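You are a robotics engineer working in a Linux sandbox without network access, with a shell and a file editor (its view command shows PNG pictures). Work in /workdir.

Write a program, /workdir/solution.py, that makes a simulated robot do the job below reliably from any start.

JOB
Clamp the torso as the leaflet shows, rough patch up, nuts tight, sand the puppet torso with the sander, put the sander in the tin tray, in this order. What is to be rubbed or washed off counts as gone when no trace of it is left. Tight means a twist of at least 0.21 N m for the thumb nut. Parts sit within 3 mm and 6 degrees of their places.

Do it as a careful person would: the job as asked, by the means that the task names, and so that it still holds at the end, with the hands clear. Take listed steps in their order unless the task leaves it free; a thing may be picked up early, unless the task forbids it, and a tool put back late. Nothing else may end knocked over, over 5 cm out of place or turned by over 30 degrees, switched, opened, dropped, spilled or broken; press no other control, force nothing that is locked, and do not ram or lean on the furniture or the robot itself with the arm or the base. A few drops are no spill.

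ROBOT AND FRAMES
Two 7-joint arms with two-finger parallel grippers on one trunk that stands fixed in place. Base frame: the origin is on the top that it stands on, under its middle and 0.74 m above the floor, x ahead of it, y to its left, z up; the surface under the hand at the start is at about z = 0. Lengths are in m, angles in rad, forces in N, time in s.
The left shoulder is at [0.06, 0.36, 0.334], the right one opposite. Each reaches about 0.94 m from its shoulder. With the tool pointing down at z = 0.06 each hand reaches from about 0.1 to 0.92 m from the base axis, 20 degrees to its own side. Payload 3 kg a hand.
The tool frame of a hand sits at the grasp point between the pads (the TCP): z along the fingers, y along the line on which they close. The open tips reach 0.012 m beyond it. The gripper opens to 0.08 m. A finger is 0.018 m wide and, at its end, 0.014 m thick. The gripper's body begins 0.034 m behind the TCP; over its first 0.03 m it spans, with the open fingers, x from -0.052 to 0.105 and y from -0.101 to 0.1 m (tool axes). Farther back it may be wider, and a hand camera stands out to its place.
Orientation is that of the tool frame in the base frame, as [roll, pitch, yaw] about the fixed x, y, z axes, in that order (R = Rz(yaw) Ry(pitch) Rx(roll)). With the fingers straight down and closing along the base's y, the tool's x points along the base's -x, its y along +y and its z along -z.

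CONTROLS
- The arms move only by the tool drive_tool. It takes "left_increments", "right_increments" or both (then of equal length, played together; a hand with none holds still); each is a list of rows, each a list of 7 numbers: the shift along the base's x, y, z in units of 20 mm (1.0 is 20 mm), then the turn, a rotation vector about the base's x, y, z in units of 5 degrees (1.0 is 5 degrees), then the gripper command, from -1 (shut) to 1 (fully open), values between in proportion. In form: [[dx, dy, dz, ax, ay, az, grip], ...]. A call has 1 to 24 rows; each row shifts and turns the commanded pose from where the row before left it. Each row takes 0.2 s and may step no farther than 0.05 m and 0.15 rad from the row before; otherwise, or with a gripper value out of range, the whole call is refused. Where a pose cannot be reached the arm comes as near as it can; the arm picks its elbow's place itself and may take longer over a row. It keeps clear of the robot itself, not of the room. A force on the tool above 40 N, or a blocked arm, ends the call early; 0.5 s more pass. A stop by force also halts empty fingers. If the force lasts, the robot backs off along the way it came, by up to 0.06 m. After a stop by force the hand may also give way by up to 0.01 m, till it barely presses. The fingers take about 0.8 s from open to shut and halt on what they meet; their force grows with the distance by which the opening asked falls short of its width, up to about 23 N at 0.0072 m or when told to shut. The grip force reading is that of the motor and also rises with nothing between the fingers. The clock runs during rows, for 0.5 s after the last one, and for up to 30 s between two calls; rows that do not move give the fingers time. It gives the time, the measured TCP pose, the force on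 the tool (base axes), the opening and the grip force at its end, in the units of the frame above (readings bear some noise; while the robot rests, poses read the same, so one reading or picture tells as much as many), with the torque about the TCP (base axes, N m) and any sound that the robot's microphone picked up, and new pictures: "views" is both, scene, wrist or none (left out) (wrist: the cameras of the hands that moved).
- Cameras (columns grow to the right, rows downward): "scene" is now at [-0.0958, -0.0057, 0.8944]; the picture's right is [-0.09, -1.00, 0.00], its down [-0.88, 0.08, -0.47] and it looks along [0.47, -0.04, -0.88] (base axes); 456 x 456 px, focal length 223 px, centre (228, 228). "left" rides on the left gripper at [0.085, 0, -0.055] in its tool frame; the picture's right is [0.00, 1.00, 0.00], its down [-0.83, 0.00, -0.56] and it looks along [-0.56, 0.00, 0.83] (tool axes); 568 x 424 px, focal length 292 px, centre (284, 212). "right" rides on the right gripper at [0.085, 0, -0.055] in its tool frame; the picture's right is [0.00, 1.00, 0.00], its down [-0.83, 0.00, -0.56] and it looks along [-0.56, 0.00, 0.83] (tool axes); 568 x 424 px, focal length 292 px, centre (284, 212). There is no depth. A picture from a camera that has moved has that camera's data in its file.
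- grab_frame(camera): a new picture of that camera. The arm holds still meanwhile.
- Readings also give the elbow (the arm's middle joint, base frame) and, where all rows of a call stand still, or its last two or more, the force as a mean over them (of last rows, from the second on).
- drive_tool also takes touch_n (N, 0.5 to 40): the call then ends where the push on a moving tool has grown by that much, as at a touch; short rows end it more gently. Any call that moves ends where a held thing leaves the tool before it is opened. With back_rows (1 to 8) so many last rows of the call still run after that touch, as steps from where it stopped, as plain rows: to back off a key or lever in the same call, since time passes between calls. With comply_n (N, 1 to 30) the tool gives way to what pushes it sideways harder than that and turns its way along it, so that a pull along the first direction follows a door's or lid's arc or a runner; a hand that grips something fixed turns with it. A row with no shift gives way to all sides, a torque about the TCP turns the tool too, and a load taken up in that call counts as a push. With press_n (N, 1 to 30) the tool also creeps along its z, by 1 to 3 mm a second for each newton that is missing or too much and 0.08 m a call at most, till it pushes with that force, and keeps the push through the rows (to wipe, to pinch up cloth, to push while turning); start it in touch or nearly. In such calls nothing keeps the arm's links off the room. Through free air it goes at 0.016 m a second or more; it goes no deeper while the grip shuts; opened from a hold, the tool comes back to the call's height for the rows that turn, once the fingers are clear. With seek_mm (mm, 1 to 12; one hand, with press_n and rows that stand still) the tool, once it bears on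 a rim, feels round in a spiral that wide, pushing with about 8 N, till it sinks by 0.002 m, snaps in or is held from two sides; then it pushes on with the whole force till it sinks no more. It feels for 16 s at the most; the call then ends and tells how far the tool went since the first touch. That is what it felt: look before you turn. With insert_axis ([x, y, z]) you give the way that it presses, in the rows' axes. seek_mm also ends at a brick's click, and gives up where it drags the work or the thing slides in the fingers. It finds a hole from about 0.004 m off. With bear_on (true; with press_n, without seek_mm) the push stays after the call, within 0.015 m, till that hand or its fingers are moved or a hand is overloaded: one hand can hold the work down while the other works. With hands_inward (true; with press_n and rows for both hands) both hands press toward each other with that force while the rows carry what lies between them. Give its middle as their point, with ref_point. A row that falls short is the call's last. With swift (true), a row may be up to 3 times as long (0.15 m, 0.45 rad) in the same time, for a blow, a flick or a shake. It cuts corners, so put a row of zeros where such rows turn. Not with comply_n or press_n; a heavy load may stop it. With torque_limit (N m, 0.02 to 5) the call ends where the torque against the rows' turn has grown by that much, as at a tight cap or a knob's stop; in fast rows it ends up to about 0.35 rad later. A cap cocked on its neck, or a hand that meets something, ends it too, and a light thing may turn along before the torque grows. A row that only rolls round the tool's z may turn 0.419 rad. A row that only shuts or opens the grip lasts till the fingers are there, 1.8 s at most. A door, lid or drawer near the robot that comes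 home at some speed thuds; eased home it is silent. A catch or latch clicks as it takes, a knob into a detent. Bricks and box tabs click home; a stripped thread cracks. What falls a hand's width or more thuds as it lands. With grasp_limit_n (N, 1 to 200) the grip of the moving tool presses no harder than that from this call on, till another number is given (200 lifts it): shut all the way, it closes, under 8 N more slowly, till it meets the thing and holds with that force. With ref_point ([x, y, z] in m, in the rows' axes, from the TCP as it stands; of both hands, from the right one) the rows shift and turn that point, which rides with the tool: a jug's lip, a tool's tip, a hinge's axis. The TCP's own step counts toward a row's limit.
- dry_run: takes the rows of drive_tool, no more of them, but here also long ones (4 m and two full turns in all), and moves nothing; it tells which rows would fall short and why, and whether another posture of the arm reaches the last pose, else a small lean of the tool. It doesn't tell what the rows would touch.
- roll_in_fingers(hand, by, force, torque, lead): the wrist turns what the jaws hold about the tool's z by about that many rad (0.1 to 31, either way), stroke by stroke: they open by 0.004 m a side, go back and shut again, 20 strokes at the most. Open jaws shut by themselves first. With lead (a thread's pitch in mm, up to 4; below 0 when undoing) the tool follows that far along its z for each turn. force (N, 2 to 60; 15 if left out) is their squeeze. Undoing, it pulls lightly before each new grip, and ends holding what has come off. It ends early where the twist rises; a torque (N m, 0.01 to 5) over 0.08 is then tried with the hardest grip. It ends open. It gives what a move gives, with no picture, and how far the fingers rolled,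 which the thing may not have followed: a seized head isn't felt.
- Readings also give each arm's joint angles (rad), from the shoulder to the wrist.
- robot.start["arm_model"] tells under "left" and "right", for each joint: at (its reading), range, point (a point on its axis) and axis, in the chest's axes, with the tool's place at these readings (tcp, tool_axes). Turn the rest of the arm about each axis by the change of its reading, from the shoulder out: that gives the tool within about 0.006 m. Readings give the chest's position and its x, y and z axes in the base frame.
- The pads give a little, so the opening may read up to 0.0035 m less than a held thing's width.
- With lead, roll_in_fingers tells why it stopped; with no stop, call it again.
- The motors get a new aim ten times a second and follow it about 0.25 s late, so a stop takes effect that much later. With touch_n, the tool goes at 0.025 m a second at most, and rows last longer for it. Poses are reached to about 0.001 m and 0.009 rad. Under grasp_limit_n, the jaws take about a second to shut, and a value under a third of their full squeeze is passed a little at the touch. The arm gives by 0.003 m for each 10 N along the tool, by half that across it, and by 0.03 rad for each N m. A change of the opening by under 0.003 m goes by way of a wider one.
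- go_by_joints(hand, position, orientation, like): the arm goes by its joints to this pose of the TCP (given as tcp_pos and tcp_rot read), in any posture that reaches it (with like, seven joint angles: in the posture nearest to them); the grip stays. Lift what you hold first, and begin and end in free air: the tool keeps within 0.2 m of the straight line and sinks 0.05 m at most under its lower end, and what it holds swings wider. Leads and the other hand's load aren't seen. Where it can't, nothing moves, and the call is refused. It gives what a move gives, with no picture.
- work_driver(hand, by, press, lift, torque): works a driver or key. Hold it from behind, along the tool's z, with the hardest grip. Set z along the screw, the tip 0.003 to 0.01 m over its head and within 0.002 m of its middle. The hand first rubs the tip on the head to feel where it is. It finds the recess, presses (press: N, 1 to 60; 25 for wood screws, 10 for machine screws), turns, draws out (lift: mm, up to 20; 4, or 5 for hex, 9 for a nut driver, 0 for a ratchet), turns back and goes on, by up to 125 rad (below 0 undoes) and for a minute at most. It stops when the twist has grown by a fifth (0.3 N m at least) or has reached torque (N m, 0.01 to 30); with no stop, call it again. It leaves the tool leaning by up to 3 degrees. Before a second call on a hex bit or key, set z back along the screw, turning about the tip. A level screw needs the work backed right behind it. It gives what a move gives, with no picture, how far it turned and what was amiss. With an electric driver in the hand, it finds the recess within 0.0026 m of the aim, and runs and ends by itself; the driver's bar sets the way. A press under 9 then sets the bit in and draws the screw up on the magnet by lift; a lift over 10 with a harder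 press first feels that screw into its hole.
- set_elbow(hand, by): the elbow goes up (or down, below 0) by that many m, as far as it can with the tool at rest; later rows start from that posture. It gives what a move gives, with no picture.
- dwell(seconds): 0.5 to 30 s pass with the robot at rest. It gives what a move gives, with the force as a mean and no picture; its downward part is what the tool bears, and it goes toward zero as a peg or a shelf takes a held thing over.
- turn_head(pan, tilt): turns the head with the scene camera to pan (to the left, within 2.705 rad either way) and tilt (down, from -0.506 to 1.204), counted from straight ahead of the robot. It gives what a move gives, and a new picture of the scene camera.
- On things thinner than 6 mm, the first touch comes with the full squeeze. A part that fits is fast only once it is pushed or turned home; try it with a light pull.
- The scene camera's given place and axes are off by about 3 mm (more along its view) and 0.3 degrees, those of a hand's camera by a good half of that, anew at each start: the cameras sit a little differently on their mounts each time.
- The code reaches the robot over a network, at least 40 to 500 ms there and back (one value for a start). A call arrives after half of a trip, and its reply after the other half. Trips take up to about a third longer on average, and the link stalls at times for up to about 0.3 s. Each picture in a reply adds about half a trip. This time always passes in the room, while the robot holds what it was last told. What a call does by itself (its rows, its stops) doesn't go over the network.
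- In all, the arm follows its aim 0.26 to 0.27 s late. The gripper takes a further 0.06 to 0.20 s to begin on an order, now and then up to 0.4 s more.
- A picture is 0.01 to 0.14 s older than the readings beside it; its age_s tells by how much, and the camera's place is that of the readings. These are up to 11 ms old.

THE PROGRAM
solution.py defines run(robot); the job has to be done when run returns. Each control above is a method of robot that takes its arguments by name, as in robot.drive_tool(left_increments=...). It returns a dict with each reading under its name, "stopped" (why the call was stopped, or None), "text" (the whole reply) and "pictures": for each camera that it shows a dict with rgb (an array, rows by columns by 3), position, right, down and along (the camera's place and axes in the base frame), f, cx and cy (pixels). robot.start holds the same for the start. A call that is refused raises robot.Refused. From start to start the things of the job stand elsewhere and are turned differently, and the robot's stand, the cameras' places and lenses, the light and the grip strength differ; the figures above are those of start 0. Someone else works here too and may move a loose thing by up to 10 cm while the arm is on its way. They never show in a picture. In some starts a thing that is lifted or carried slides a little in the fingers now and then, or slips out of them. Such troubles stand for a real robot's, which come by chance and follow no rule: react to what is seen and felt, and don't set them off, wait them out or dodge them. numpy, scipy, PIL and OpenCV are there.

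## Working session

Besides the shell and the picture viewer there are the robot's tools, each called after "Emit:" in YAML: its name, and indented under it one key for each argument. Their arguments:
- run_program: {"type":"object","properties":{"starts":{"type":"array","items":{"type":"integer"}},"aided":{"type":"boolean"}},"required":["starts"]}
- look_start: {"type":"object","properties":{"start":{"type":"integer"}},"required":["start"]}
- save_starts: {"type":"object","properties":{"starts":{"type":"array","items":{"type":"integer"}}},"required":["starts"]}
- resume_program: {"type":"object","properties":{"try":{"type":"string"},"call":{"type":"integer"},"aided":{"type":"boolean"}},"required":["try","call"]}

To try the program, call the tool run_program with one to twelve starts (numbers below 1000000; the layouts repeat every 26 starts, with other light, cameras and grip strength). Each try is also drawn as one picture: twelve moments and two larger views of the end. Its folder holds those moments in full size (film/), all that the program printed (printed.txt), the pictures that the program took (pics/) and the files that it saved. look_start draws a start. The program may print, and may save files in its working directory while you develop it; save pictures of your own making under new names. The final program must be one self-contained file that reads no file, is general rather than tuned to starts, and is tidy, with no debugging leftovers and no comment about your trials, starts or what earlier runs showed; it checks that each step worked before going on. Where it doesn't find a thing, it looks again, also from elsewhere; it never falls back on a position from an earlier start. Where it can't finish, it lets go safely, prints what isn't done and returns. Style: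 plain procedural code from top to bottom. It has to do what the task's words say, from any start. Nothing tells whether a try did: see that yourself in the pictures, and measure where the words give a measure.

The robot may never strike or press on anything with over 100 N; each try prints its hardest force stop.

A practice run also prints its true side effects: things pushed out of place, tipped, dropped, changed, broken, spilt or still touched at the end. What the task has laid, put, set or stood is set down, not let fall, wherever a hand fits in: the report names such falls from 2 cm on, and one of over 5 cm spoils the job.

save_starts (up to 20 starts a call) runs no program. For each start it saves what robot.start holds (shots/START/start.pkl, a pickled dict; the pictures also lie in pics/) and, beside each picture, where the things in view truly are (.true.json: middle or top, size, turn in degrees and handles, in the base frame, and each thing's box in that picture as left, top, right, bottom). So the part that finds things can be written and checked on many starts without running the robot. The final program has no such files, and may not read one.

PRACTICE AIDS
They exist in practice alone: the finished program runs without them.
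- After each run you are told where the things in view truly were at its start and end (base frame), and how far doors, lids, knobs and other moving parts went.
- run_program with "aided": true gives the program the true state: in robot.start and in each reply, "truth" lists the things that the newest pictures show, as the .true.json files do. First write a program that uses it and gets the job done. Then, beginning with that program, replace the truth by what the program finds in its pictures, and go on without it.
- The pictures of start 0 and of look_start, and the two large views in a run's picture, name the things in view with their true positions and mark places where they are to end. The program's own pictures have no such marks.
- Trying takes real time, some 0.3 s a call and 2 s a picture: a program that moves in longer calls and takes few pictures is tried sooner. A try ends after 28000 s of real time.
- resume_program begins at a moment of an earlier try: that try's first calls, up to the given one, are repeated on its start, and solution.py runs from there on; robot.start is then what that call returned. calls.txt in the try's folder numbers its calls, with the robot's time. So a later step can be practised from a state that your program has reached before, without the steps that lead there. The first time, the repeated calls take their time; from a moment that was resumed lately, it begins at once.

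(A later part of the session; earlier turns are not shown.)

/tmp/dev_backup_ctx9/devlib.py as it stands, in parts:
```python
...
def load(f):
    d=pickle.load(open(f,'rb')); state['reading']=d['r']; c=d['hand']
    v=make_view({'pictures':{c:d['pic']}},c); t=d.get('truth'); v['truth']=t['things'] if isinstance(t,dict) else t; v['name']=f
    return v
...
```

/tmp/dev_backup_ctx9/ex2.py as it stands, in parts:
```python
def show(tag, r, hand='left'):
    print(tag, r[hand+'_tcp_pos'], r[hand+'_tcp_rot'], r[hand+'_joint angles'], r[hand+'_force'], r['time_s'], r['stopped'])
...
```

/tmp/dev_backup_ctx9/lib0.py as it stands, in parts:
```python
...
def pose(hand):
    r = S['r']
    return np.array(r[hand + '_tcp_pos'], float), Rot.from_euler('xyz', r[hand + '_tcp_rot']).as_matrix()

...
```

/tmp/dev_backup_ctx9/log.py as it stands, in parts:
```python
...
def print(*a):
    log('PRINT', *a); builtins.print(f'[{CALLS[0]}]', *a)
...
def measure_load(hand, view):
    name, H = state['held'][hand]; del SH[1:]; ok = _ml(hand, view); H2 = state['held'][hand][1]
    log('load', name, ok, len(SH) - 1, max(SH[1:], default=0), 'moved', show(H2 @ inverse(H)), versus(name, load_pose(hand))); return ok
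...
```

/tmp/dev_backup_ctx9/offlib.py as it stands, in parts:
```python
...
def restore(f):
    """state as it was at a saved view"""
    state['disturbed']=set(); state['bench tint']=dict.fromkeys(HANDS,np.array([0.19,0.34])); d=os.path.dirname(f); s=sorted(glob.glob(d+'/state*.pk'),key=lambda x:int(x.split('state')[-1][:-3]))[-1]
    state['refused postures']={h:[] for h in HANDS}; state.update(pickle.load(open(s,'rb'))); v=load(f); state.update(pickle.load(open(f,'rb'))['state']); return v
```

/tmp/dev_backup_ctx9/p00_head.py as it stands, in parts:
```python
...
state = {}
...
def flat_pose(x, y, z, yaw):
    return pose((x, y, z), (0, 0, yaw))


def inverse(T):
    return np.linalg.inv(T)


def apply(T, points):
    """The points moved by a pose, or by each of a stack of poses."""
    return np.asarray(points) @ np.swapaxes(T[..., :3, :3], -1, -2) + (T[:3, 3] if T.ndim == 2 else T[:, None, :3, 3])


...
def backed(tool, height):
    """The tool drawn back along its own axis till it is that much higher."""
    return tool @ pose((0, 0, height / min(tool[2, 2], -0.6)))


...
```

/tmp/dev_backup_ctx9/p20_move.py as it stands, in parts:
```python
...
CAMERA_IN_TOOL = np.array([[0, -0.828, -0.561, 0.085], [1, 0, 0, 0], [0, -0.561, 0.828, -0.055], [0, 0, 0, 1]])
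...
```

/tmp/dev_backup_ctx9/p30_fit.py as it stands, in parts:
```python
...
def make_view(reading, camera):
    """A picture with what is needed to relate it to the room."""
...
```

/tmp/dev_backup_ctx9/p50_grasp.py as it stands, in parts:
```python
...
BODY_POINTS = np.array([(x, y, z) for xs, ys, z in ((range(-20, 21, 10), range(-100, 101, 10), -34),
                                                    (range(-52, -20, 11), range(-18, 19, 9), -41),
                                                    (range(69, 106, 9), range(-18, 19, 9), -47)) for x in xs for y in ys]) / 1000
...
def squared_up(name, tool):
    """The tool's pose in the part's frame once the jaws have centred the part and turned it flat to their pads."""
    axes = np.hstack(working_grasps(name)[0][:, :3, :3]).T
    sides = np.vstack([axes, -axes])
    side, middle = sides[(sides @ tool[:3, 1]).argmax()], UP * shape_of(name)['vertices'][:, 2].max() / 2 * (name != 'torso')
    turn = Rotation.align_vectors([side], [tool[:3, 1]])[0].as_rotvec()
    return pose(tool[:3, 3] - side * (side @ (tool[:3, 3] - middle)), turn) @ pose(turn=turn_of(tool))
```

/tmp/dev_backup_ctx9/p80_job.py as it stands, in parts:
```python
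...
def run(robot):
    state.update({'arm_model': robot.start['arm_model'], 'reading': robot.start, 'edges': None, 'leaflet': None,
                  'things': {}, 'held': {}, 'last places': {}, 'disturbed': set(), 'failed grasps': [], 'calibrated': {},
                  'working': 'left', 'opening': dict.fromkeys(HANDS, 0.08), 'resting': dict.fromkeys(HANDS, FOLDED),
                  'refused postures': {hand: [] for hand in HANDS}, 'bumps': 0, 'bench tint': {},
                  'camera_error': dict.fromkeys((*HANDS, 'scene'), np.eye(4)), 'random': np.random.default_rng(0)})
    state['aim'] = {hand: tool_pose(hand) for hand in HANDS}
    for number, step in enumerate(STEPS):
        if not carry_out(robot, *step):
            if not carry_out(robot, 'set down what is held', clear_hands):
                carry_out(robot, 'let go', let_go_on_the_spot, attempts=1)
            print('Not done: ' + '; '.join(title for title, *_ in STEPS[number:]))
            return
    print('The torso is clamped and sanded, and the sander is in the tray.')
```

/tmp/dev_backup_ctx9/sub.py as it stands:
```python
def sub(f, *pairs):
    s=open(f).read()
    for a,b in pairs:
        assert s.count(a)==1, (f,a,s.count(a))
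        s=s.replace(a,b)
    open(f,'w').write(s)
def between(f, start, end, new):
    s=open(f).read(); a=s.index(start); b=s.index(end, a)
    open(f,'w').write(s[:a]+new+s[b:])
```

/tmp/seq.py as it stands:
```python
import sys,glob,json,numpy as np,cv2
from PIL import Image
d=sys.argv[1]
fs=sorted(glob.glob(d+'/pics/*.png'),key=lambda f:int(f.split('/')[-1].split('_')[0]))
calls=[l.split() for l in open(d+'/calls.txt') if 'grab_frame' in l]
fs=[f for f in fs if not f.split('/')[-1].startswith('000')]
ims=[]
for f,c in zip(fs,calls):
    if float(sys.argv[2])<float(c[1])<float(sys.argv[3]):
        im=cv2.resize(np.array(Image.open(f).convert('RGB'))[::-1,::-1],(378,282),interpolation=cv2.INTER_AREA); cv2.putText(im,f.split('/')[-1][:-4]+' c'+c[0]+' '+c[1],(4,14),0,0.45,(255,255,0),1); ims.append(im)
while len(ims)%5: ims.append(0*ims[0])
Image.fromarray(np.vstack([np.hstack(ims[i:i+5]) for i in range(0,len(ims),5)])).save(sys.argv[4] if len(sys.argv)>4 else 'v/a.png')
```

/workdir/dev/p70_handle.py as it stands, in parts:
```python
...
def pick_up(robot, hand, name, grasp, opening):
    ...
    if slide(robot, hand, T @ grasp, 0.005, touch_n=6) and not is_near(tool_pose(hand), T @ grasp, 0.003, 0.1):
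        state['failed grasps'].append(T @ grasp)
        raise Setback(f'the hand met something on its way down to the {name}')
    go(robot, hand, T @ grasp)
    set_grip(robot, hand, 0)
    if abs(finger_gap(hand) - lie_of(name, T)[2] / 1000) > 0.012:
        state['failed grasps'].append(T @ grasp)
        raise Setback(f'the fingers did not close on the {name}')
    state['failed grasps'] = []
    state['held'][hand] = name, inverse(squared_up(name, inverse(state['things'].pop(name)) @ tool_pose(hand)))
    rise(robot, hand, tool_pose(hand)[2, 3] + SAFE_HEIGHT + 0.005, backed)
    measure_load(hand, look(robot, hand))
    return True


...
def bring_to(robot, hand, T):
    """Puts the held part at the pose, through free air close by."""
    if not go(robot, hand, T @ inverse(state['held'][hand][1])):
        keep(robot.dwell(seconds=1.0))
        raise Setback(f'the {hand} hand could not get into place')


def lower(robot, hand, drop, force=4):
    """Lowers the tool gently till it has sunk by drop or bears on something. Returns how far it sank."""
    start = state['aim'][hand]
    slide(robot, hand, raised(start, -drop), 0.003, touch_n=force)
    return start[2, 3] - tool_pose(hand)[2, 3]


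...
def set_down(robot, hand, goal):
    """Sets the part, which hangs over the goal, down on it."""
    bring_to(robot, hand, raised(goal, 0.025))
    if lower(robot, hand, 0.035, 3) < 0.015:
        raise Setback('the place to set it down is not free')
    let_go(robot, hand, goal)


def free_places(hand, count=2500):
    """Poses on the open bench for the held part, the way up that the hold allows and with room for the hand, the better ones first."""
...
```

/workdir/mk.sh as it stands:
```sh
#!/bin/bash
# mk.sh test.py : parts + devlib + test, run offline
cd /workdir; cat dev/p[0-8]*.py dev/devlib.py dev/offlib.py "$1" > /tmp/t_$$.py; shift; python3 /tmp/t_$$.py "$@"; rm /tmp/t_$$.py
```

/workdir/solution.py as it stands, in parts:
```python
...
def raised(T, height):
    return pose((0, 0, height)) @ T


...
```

View /workdir/v/end.png

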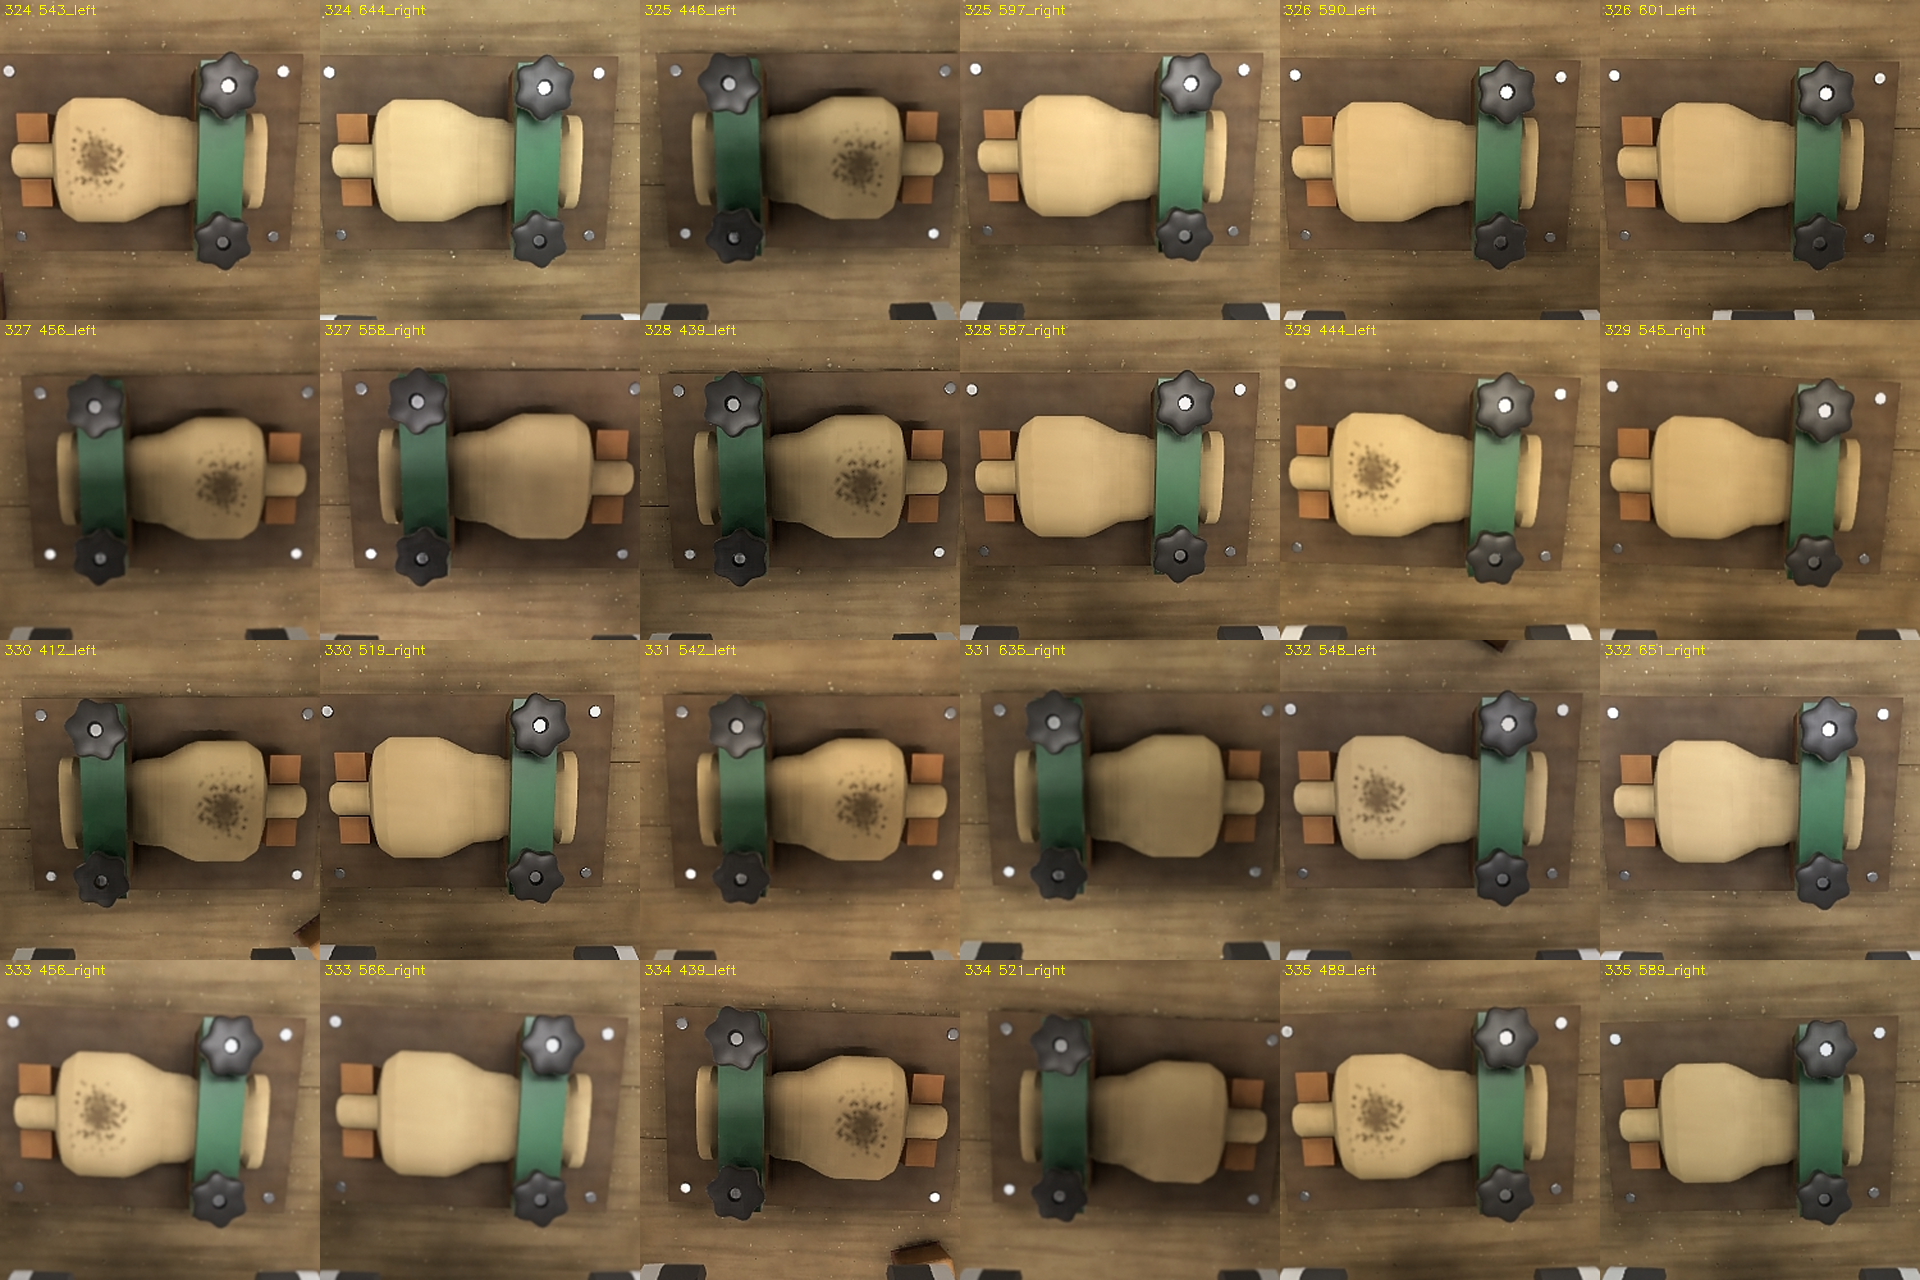

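View /workdir/v/a.png

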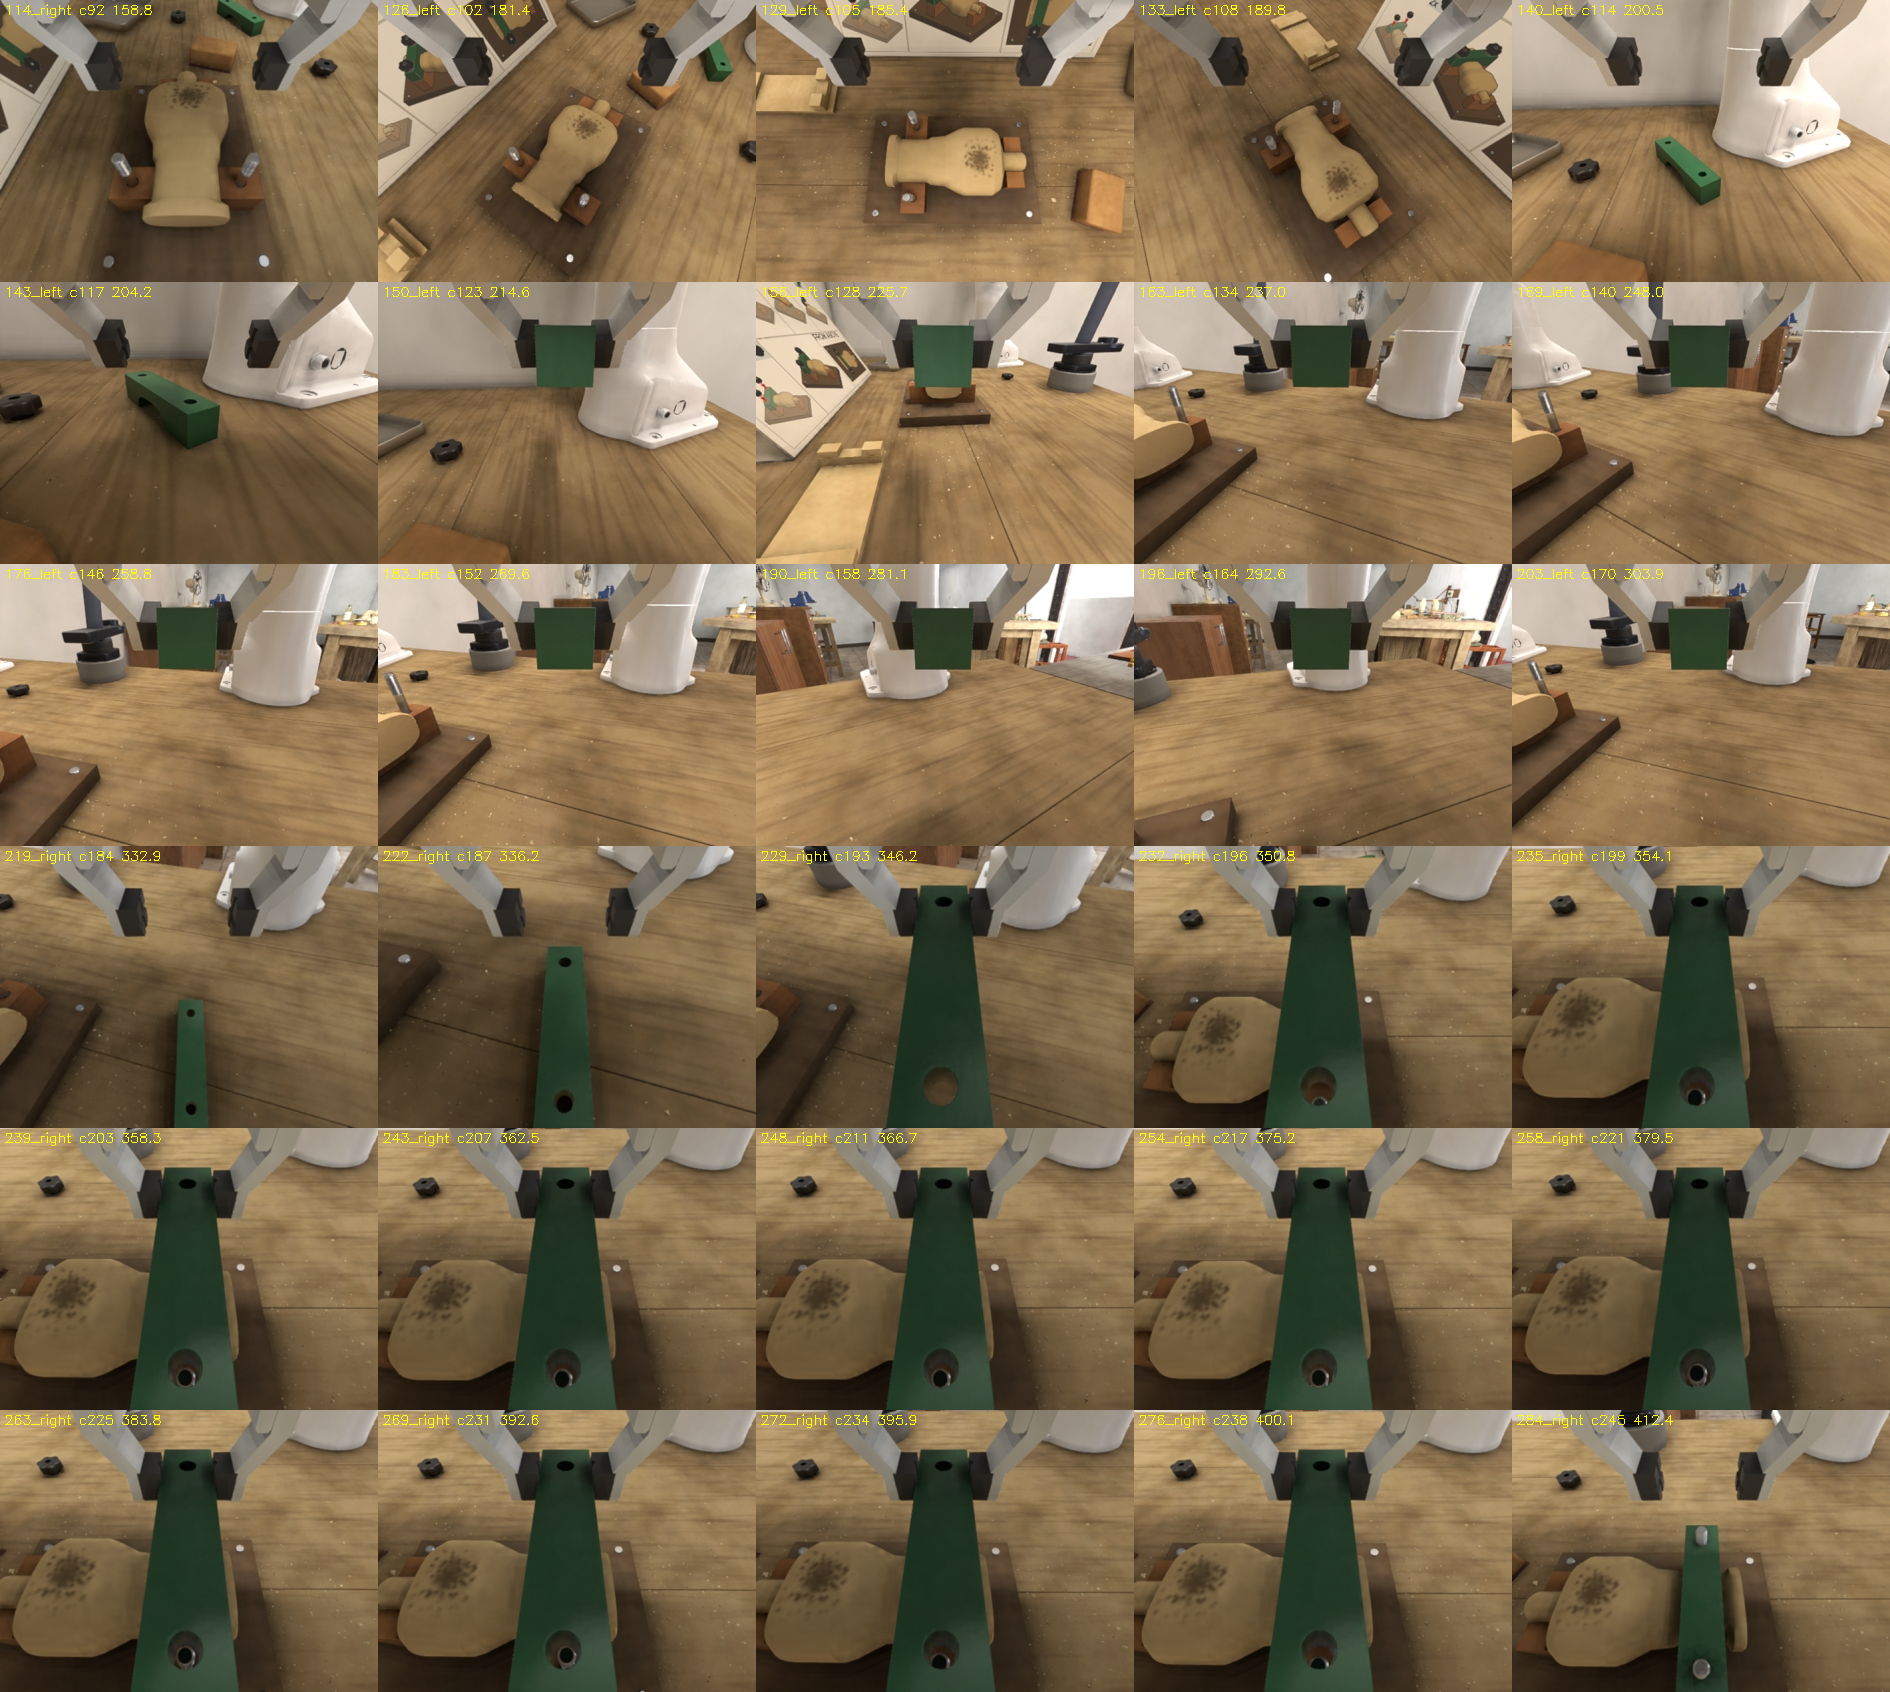

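```bash
cd /workdir && sed -n 116,176p runs/076_start331/calls.txt | tr '\n' ';'; echo; cat > dev/t76.py <<'E'
v=restore('runs/073_start97/v030.pkl')
state['camera_error']={c:np.eye(4) for c in ('left','right','scene')}
def pic(n):
    j=json.load(open(f'runs/076_start331/pics/{n}_left.json'))
    C=pose(j['position']); C[:3,:3]=Rotation.from_matrix(np.stack([j['right'],j['down'],j['along']],1)).as_matrix()
    tool=C@inverse(CAMERA_IN_TOOL); tool[:3,:3]=Rotation.from_matrix(tool[:3,:3]).as_matrix()
    state['reading']={**state['reading'],'left_tcp_pos':tool[:3,3],'left_tcp_rot':Rotation.from_matrix(tool[:3,:3]).as_euler('xyz'),'left_finger_gap':0.025}
    return make_view({'pictures':{'left':{**j,'rgb':np.array(Image.open(f'runs/076_start331/pics/{n}_left.png').convert('RGB'))}}},'left')
bar=flat_pose(0.195,-0.287,0,np.radians(-160))
t=backed(pic(143)['tool'],-0.045)
print('grasp',show(inverse(bar)@t),'lean',np.degrees(np.arccos(-t[2,2])))
H0=inverse(squared_up('bar',inverse(bar)@t)); state['held']={'left':('bar',H0)}; state['things'].pop('bar',None)
ims=[]
for n in (150,156,163,169,176,183,190,196,203):
    v=pic(n); ok=measure_load('left',v); H=state['held']['left'][1]
    print(n,ok,'tool z',round(v['tool'][2,3],4),'lean',np.degrees(np.arccos(-v['tool'][2,2])).round(1),'tool in bar',show(inverse(H)),'change',show(inverse(H0)@H),'body low',apply(inverse(H),BODY_POINTS)[:,2].min().round(4))
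E
./mk.sh dev/t76.py
```

```text
116 203.8 s dwell;117 204.2 s grab_frame;118 207.4 s drive_tool;119 208.4 s go_by_joints;120 210.7 s drive_tool;121 212.9 s drive_tool;122 214.2 s dwell;123 214.6 s grab_frame;124 220.3 s go_by_joints;125 222.1 s go_by_joints;126 224.0 s go_by_joints;127 225.4 s dwell;128 225.7 s grab_frame;129 227.4 s go_by_joints;130 229.3 s drive_tool;131 231.4 s drive_tool;132 235.4 s go_by_joints;133 236.7 s dwell;134 237.0 s grab_frame;135 238.7 s go_by_joints;136 240.7 s drive_tool;137 242.7 s drive_tool;138 246.3 s go_by_joints;139 247.7 s dwell;140 248.0 s grab_frame;141 249.7 s go_by_joints;142 251.7 s drive_tool;143 253.7 s drive_tool;144 257.2 s go_by_joints;145 258.5 s dwell;146 258.8 s grab_frame;147 260.6 s go_by_joints;148 262.4 s drive_tool;149 264.5 s drive_tool;150 268.0 s go_by_joints;151 269.3 s dwell;152 269.6 s grab_frame;153 271.7 s go_by_joints;154 273.7 s drive_tool;155 275.7 s drive_tool;156 279.5 s go_by_joints;157 280.8 s dwell;158 281.1 s grab_frame;159 282.9 s go_by_joints;160 285.0 s drive_tool;161 287.2 s drive_tool;162 290.9 s go_by_joints;163 292.3 s dwell;164 292.6 s grab_frame;165 294.3 s go_by_joints;166 296.2 s drive_tool;167 298.2 s drive_tool;168 302.2 s go_by_joints;169 303.6 s dwell;170 303.9 s grab_frame;171 306.0 s go_by_joints;172 308.3 s drive_tool;173 310.2 s drive_tool;174 312.2 s drive_tool;175 314.8 s go_by_joints;176 317.2 s go_by_joints;
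grasp [  0.0772 -39.231   21.3512] rot [-72.5801 136.5077  17.419 ] lean 27.550674625025277
150 True tool z 0.1413 lean 27.5 tool in bar [  0.8539 -46.6522  19.5516] rot [-110.2095  110.9441   28.0737] change [-1.5272  6.7791  0.3711] rot [-1.7834  0.6651  0.5416] body low 0.0091
156 True tool z 0.139 lean 28.5 tool in bar [  0.9037 -46.6321  19.5669] rot [-110.0015  111.1579   28.0764] change [-1.7226  6.7537  0.359 ] rot [-1.7805  0.6101  0.7459] body low 0.0091
163 True tool z 0.1407 lean 29.4 tool in bar [  0.8842 -46.9668  19.6935] rot [-110.4491  110.7446   28.689 ] change [-1.1942  7.0181  0.0418] rot [-1.9937  0.3341  0.2341] body low 0.0089
169 True tool z 0.1396 lean 29.5 tool in bar [  0.812  -46.0283  19.1854] rot [-112.6637  111.6525   26.9209] change [-0.5018  6.93    2.4764] rot [ 0.3832  0.2    -0.4681] body low 0.0132
176 True tool z 0.1401 lean 29.3 tool in bar [  0.7631 -46.8436  19.6939] rot [-111.4159  110.0737   28.923 ] change [-0.3472  6.9336  0.1034] rot [-1.9173  0.2618 -0.6275] body low 0.0091
183 True tool z 0.1391 lean 27.3 tool in bar [  0.7222 -45.8256  19.3748] rot [-111.9008  110.2381   29.3418] change [0.0802 5.999  0.6114] rot [-1.716  -0.2267 -0.9099] body low 0.0092
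190 True tool z 0.1397 lean 29.1 tool in bar [  0.7271 -46.5117  19.4828] rot [-112.9709  111.2676   27.3259] change [-0.0603  7.3506  2.0225] rot [ 0.1891  0.0757 -0.8523] body low 0.0131
196 True tool z 0.1397 lean 28.5 tool in bar [  0.8433 -47.5367  20.0077] rot [-111.1239  110.2865   29.201 ] change [-0.5279  7.5587 -0.3562] rot [-2.0656  0.0704 -0.4142] body low 0.0091
203 True tool z 0.139 lean 26.8 tool in bar [  0.8734 -46.6337  19.5553] rot [-112.3471  112.2516   26.59  ] change [-0.9221  7.6258  2.3387] rot [ 0.6622  0.1652 -0.0084] body low 0.0141
```

```bash
cd /workdir && python3 /tmp/seq.py runs/076_start324 45 135 v/b.png; python3 /tmp/seq.py runs/076_start335 125 230 v/c.png; python3 - <<'E'
from PIL import Image
import numpy as np
a,b=(np.array(Image.open(f'/workdir/v/{n}.png')) for n in 'bc')
Image.fromarray(np.vstack([a[:564],b[:564]])).save('/workdir/v/a.png')
E
```

```text
(no output)
```

View /workdir/v/a.png

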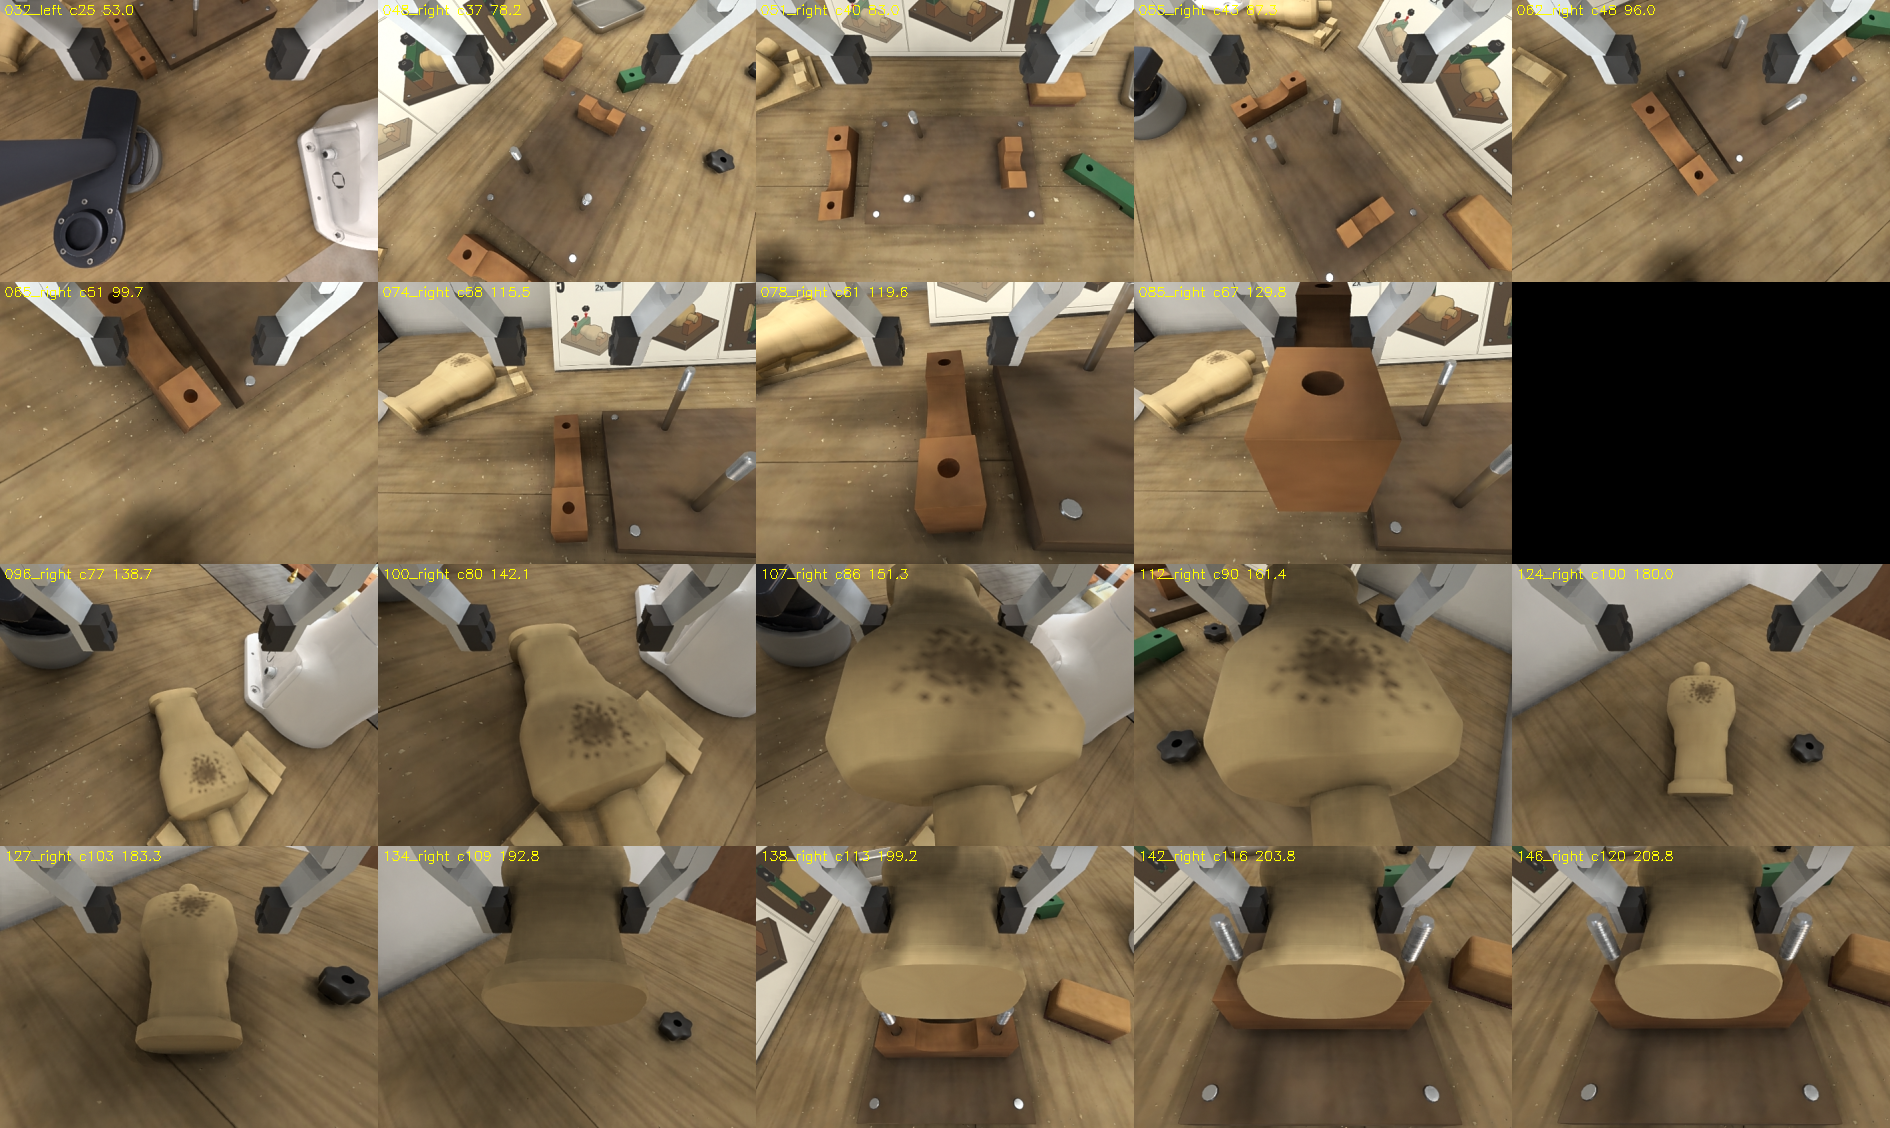

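```bash
cd /workdir && python3 - <<'E'
exec(open('dev/sub.py').read())
sub('dev/p70_handle.py',('''    """Sets the part, which hangs over the goal, down on it."""
    bring_to(robot, hand, raised(goal, 0.025))
    if lower(robot, hand, 0.035, 3) < 0.015:
''','''    """Sets the part, which hangs over the goal, down on it.

    A part that touches early at one place after another is taken to hang lower than it seemed to.
    """
    bring_to(robot, hand, raised(goal, 0.025))
    if lower(robot, hand, 0.035, 3) < 0.015 - 0.005 * state['early touches']:
        state['early touches'] += 1
'''),("""    state['failed grasps'] = []
    state['held'][hand] = name,""","""    state['failed grasps'], state['early touches'] = [], 0
    state['held'][hand] = name,"""))
sub('dev/p80_job.py',("'bumps': 0, 'bench tint': {},","'bumps': 0, 'early touches': 0, 'bench tint': {},"))
E
./build.sh final && cp solution.py /tmp/final_v4.py && diff /tmp/final_v3.py solution.py
```

```text
1790 solution.py
1263c1263
<     state['failed grasps'] = []
---
>     state['failed grasps'], state['early touches'] = [], 0
1402c1402,1405
<     """Sets the part, which hangs over the goal, down on it."""
---
>     """Sets the part, which hangs over the goal, down on it.
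> 
>     A part that touches early at one place after another is taken to hang lower than it seemed to.
>     """
1404c1407,1408
<     if lower(robot, hand, 0.035, 3) < 0.015:
---
>     if lower(robot, hand, 0.035, 3) < 0.015 - 0.005 * state['early touches']:
>         state['early touches'] += 1
1777c1781
<                   'refused postures': {hand: [] for hand in HANDS}, 'bumps': 0, 'bench tint': {},
---
>                   'refused postures': {hand: [] for hand in HANDS}, 'bumps': 0, 'early touches': 0, 'bench tint': {},
```

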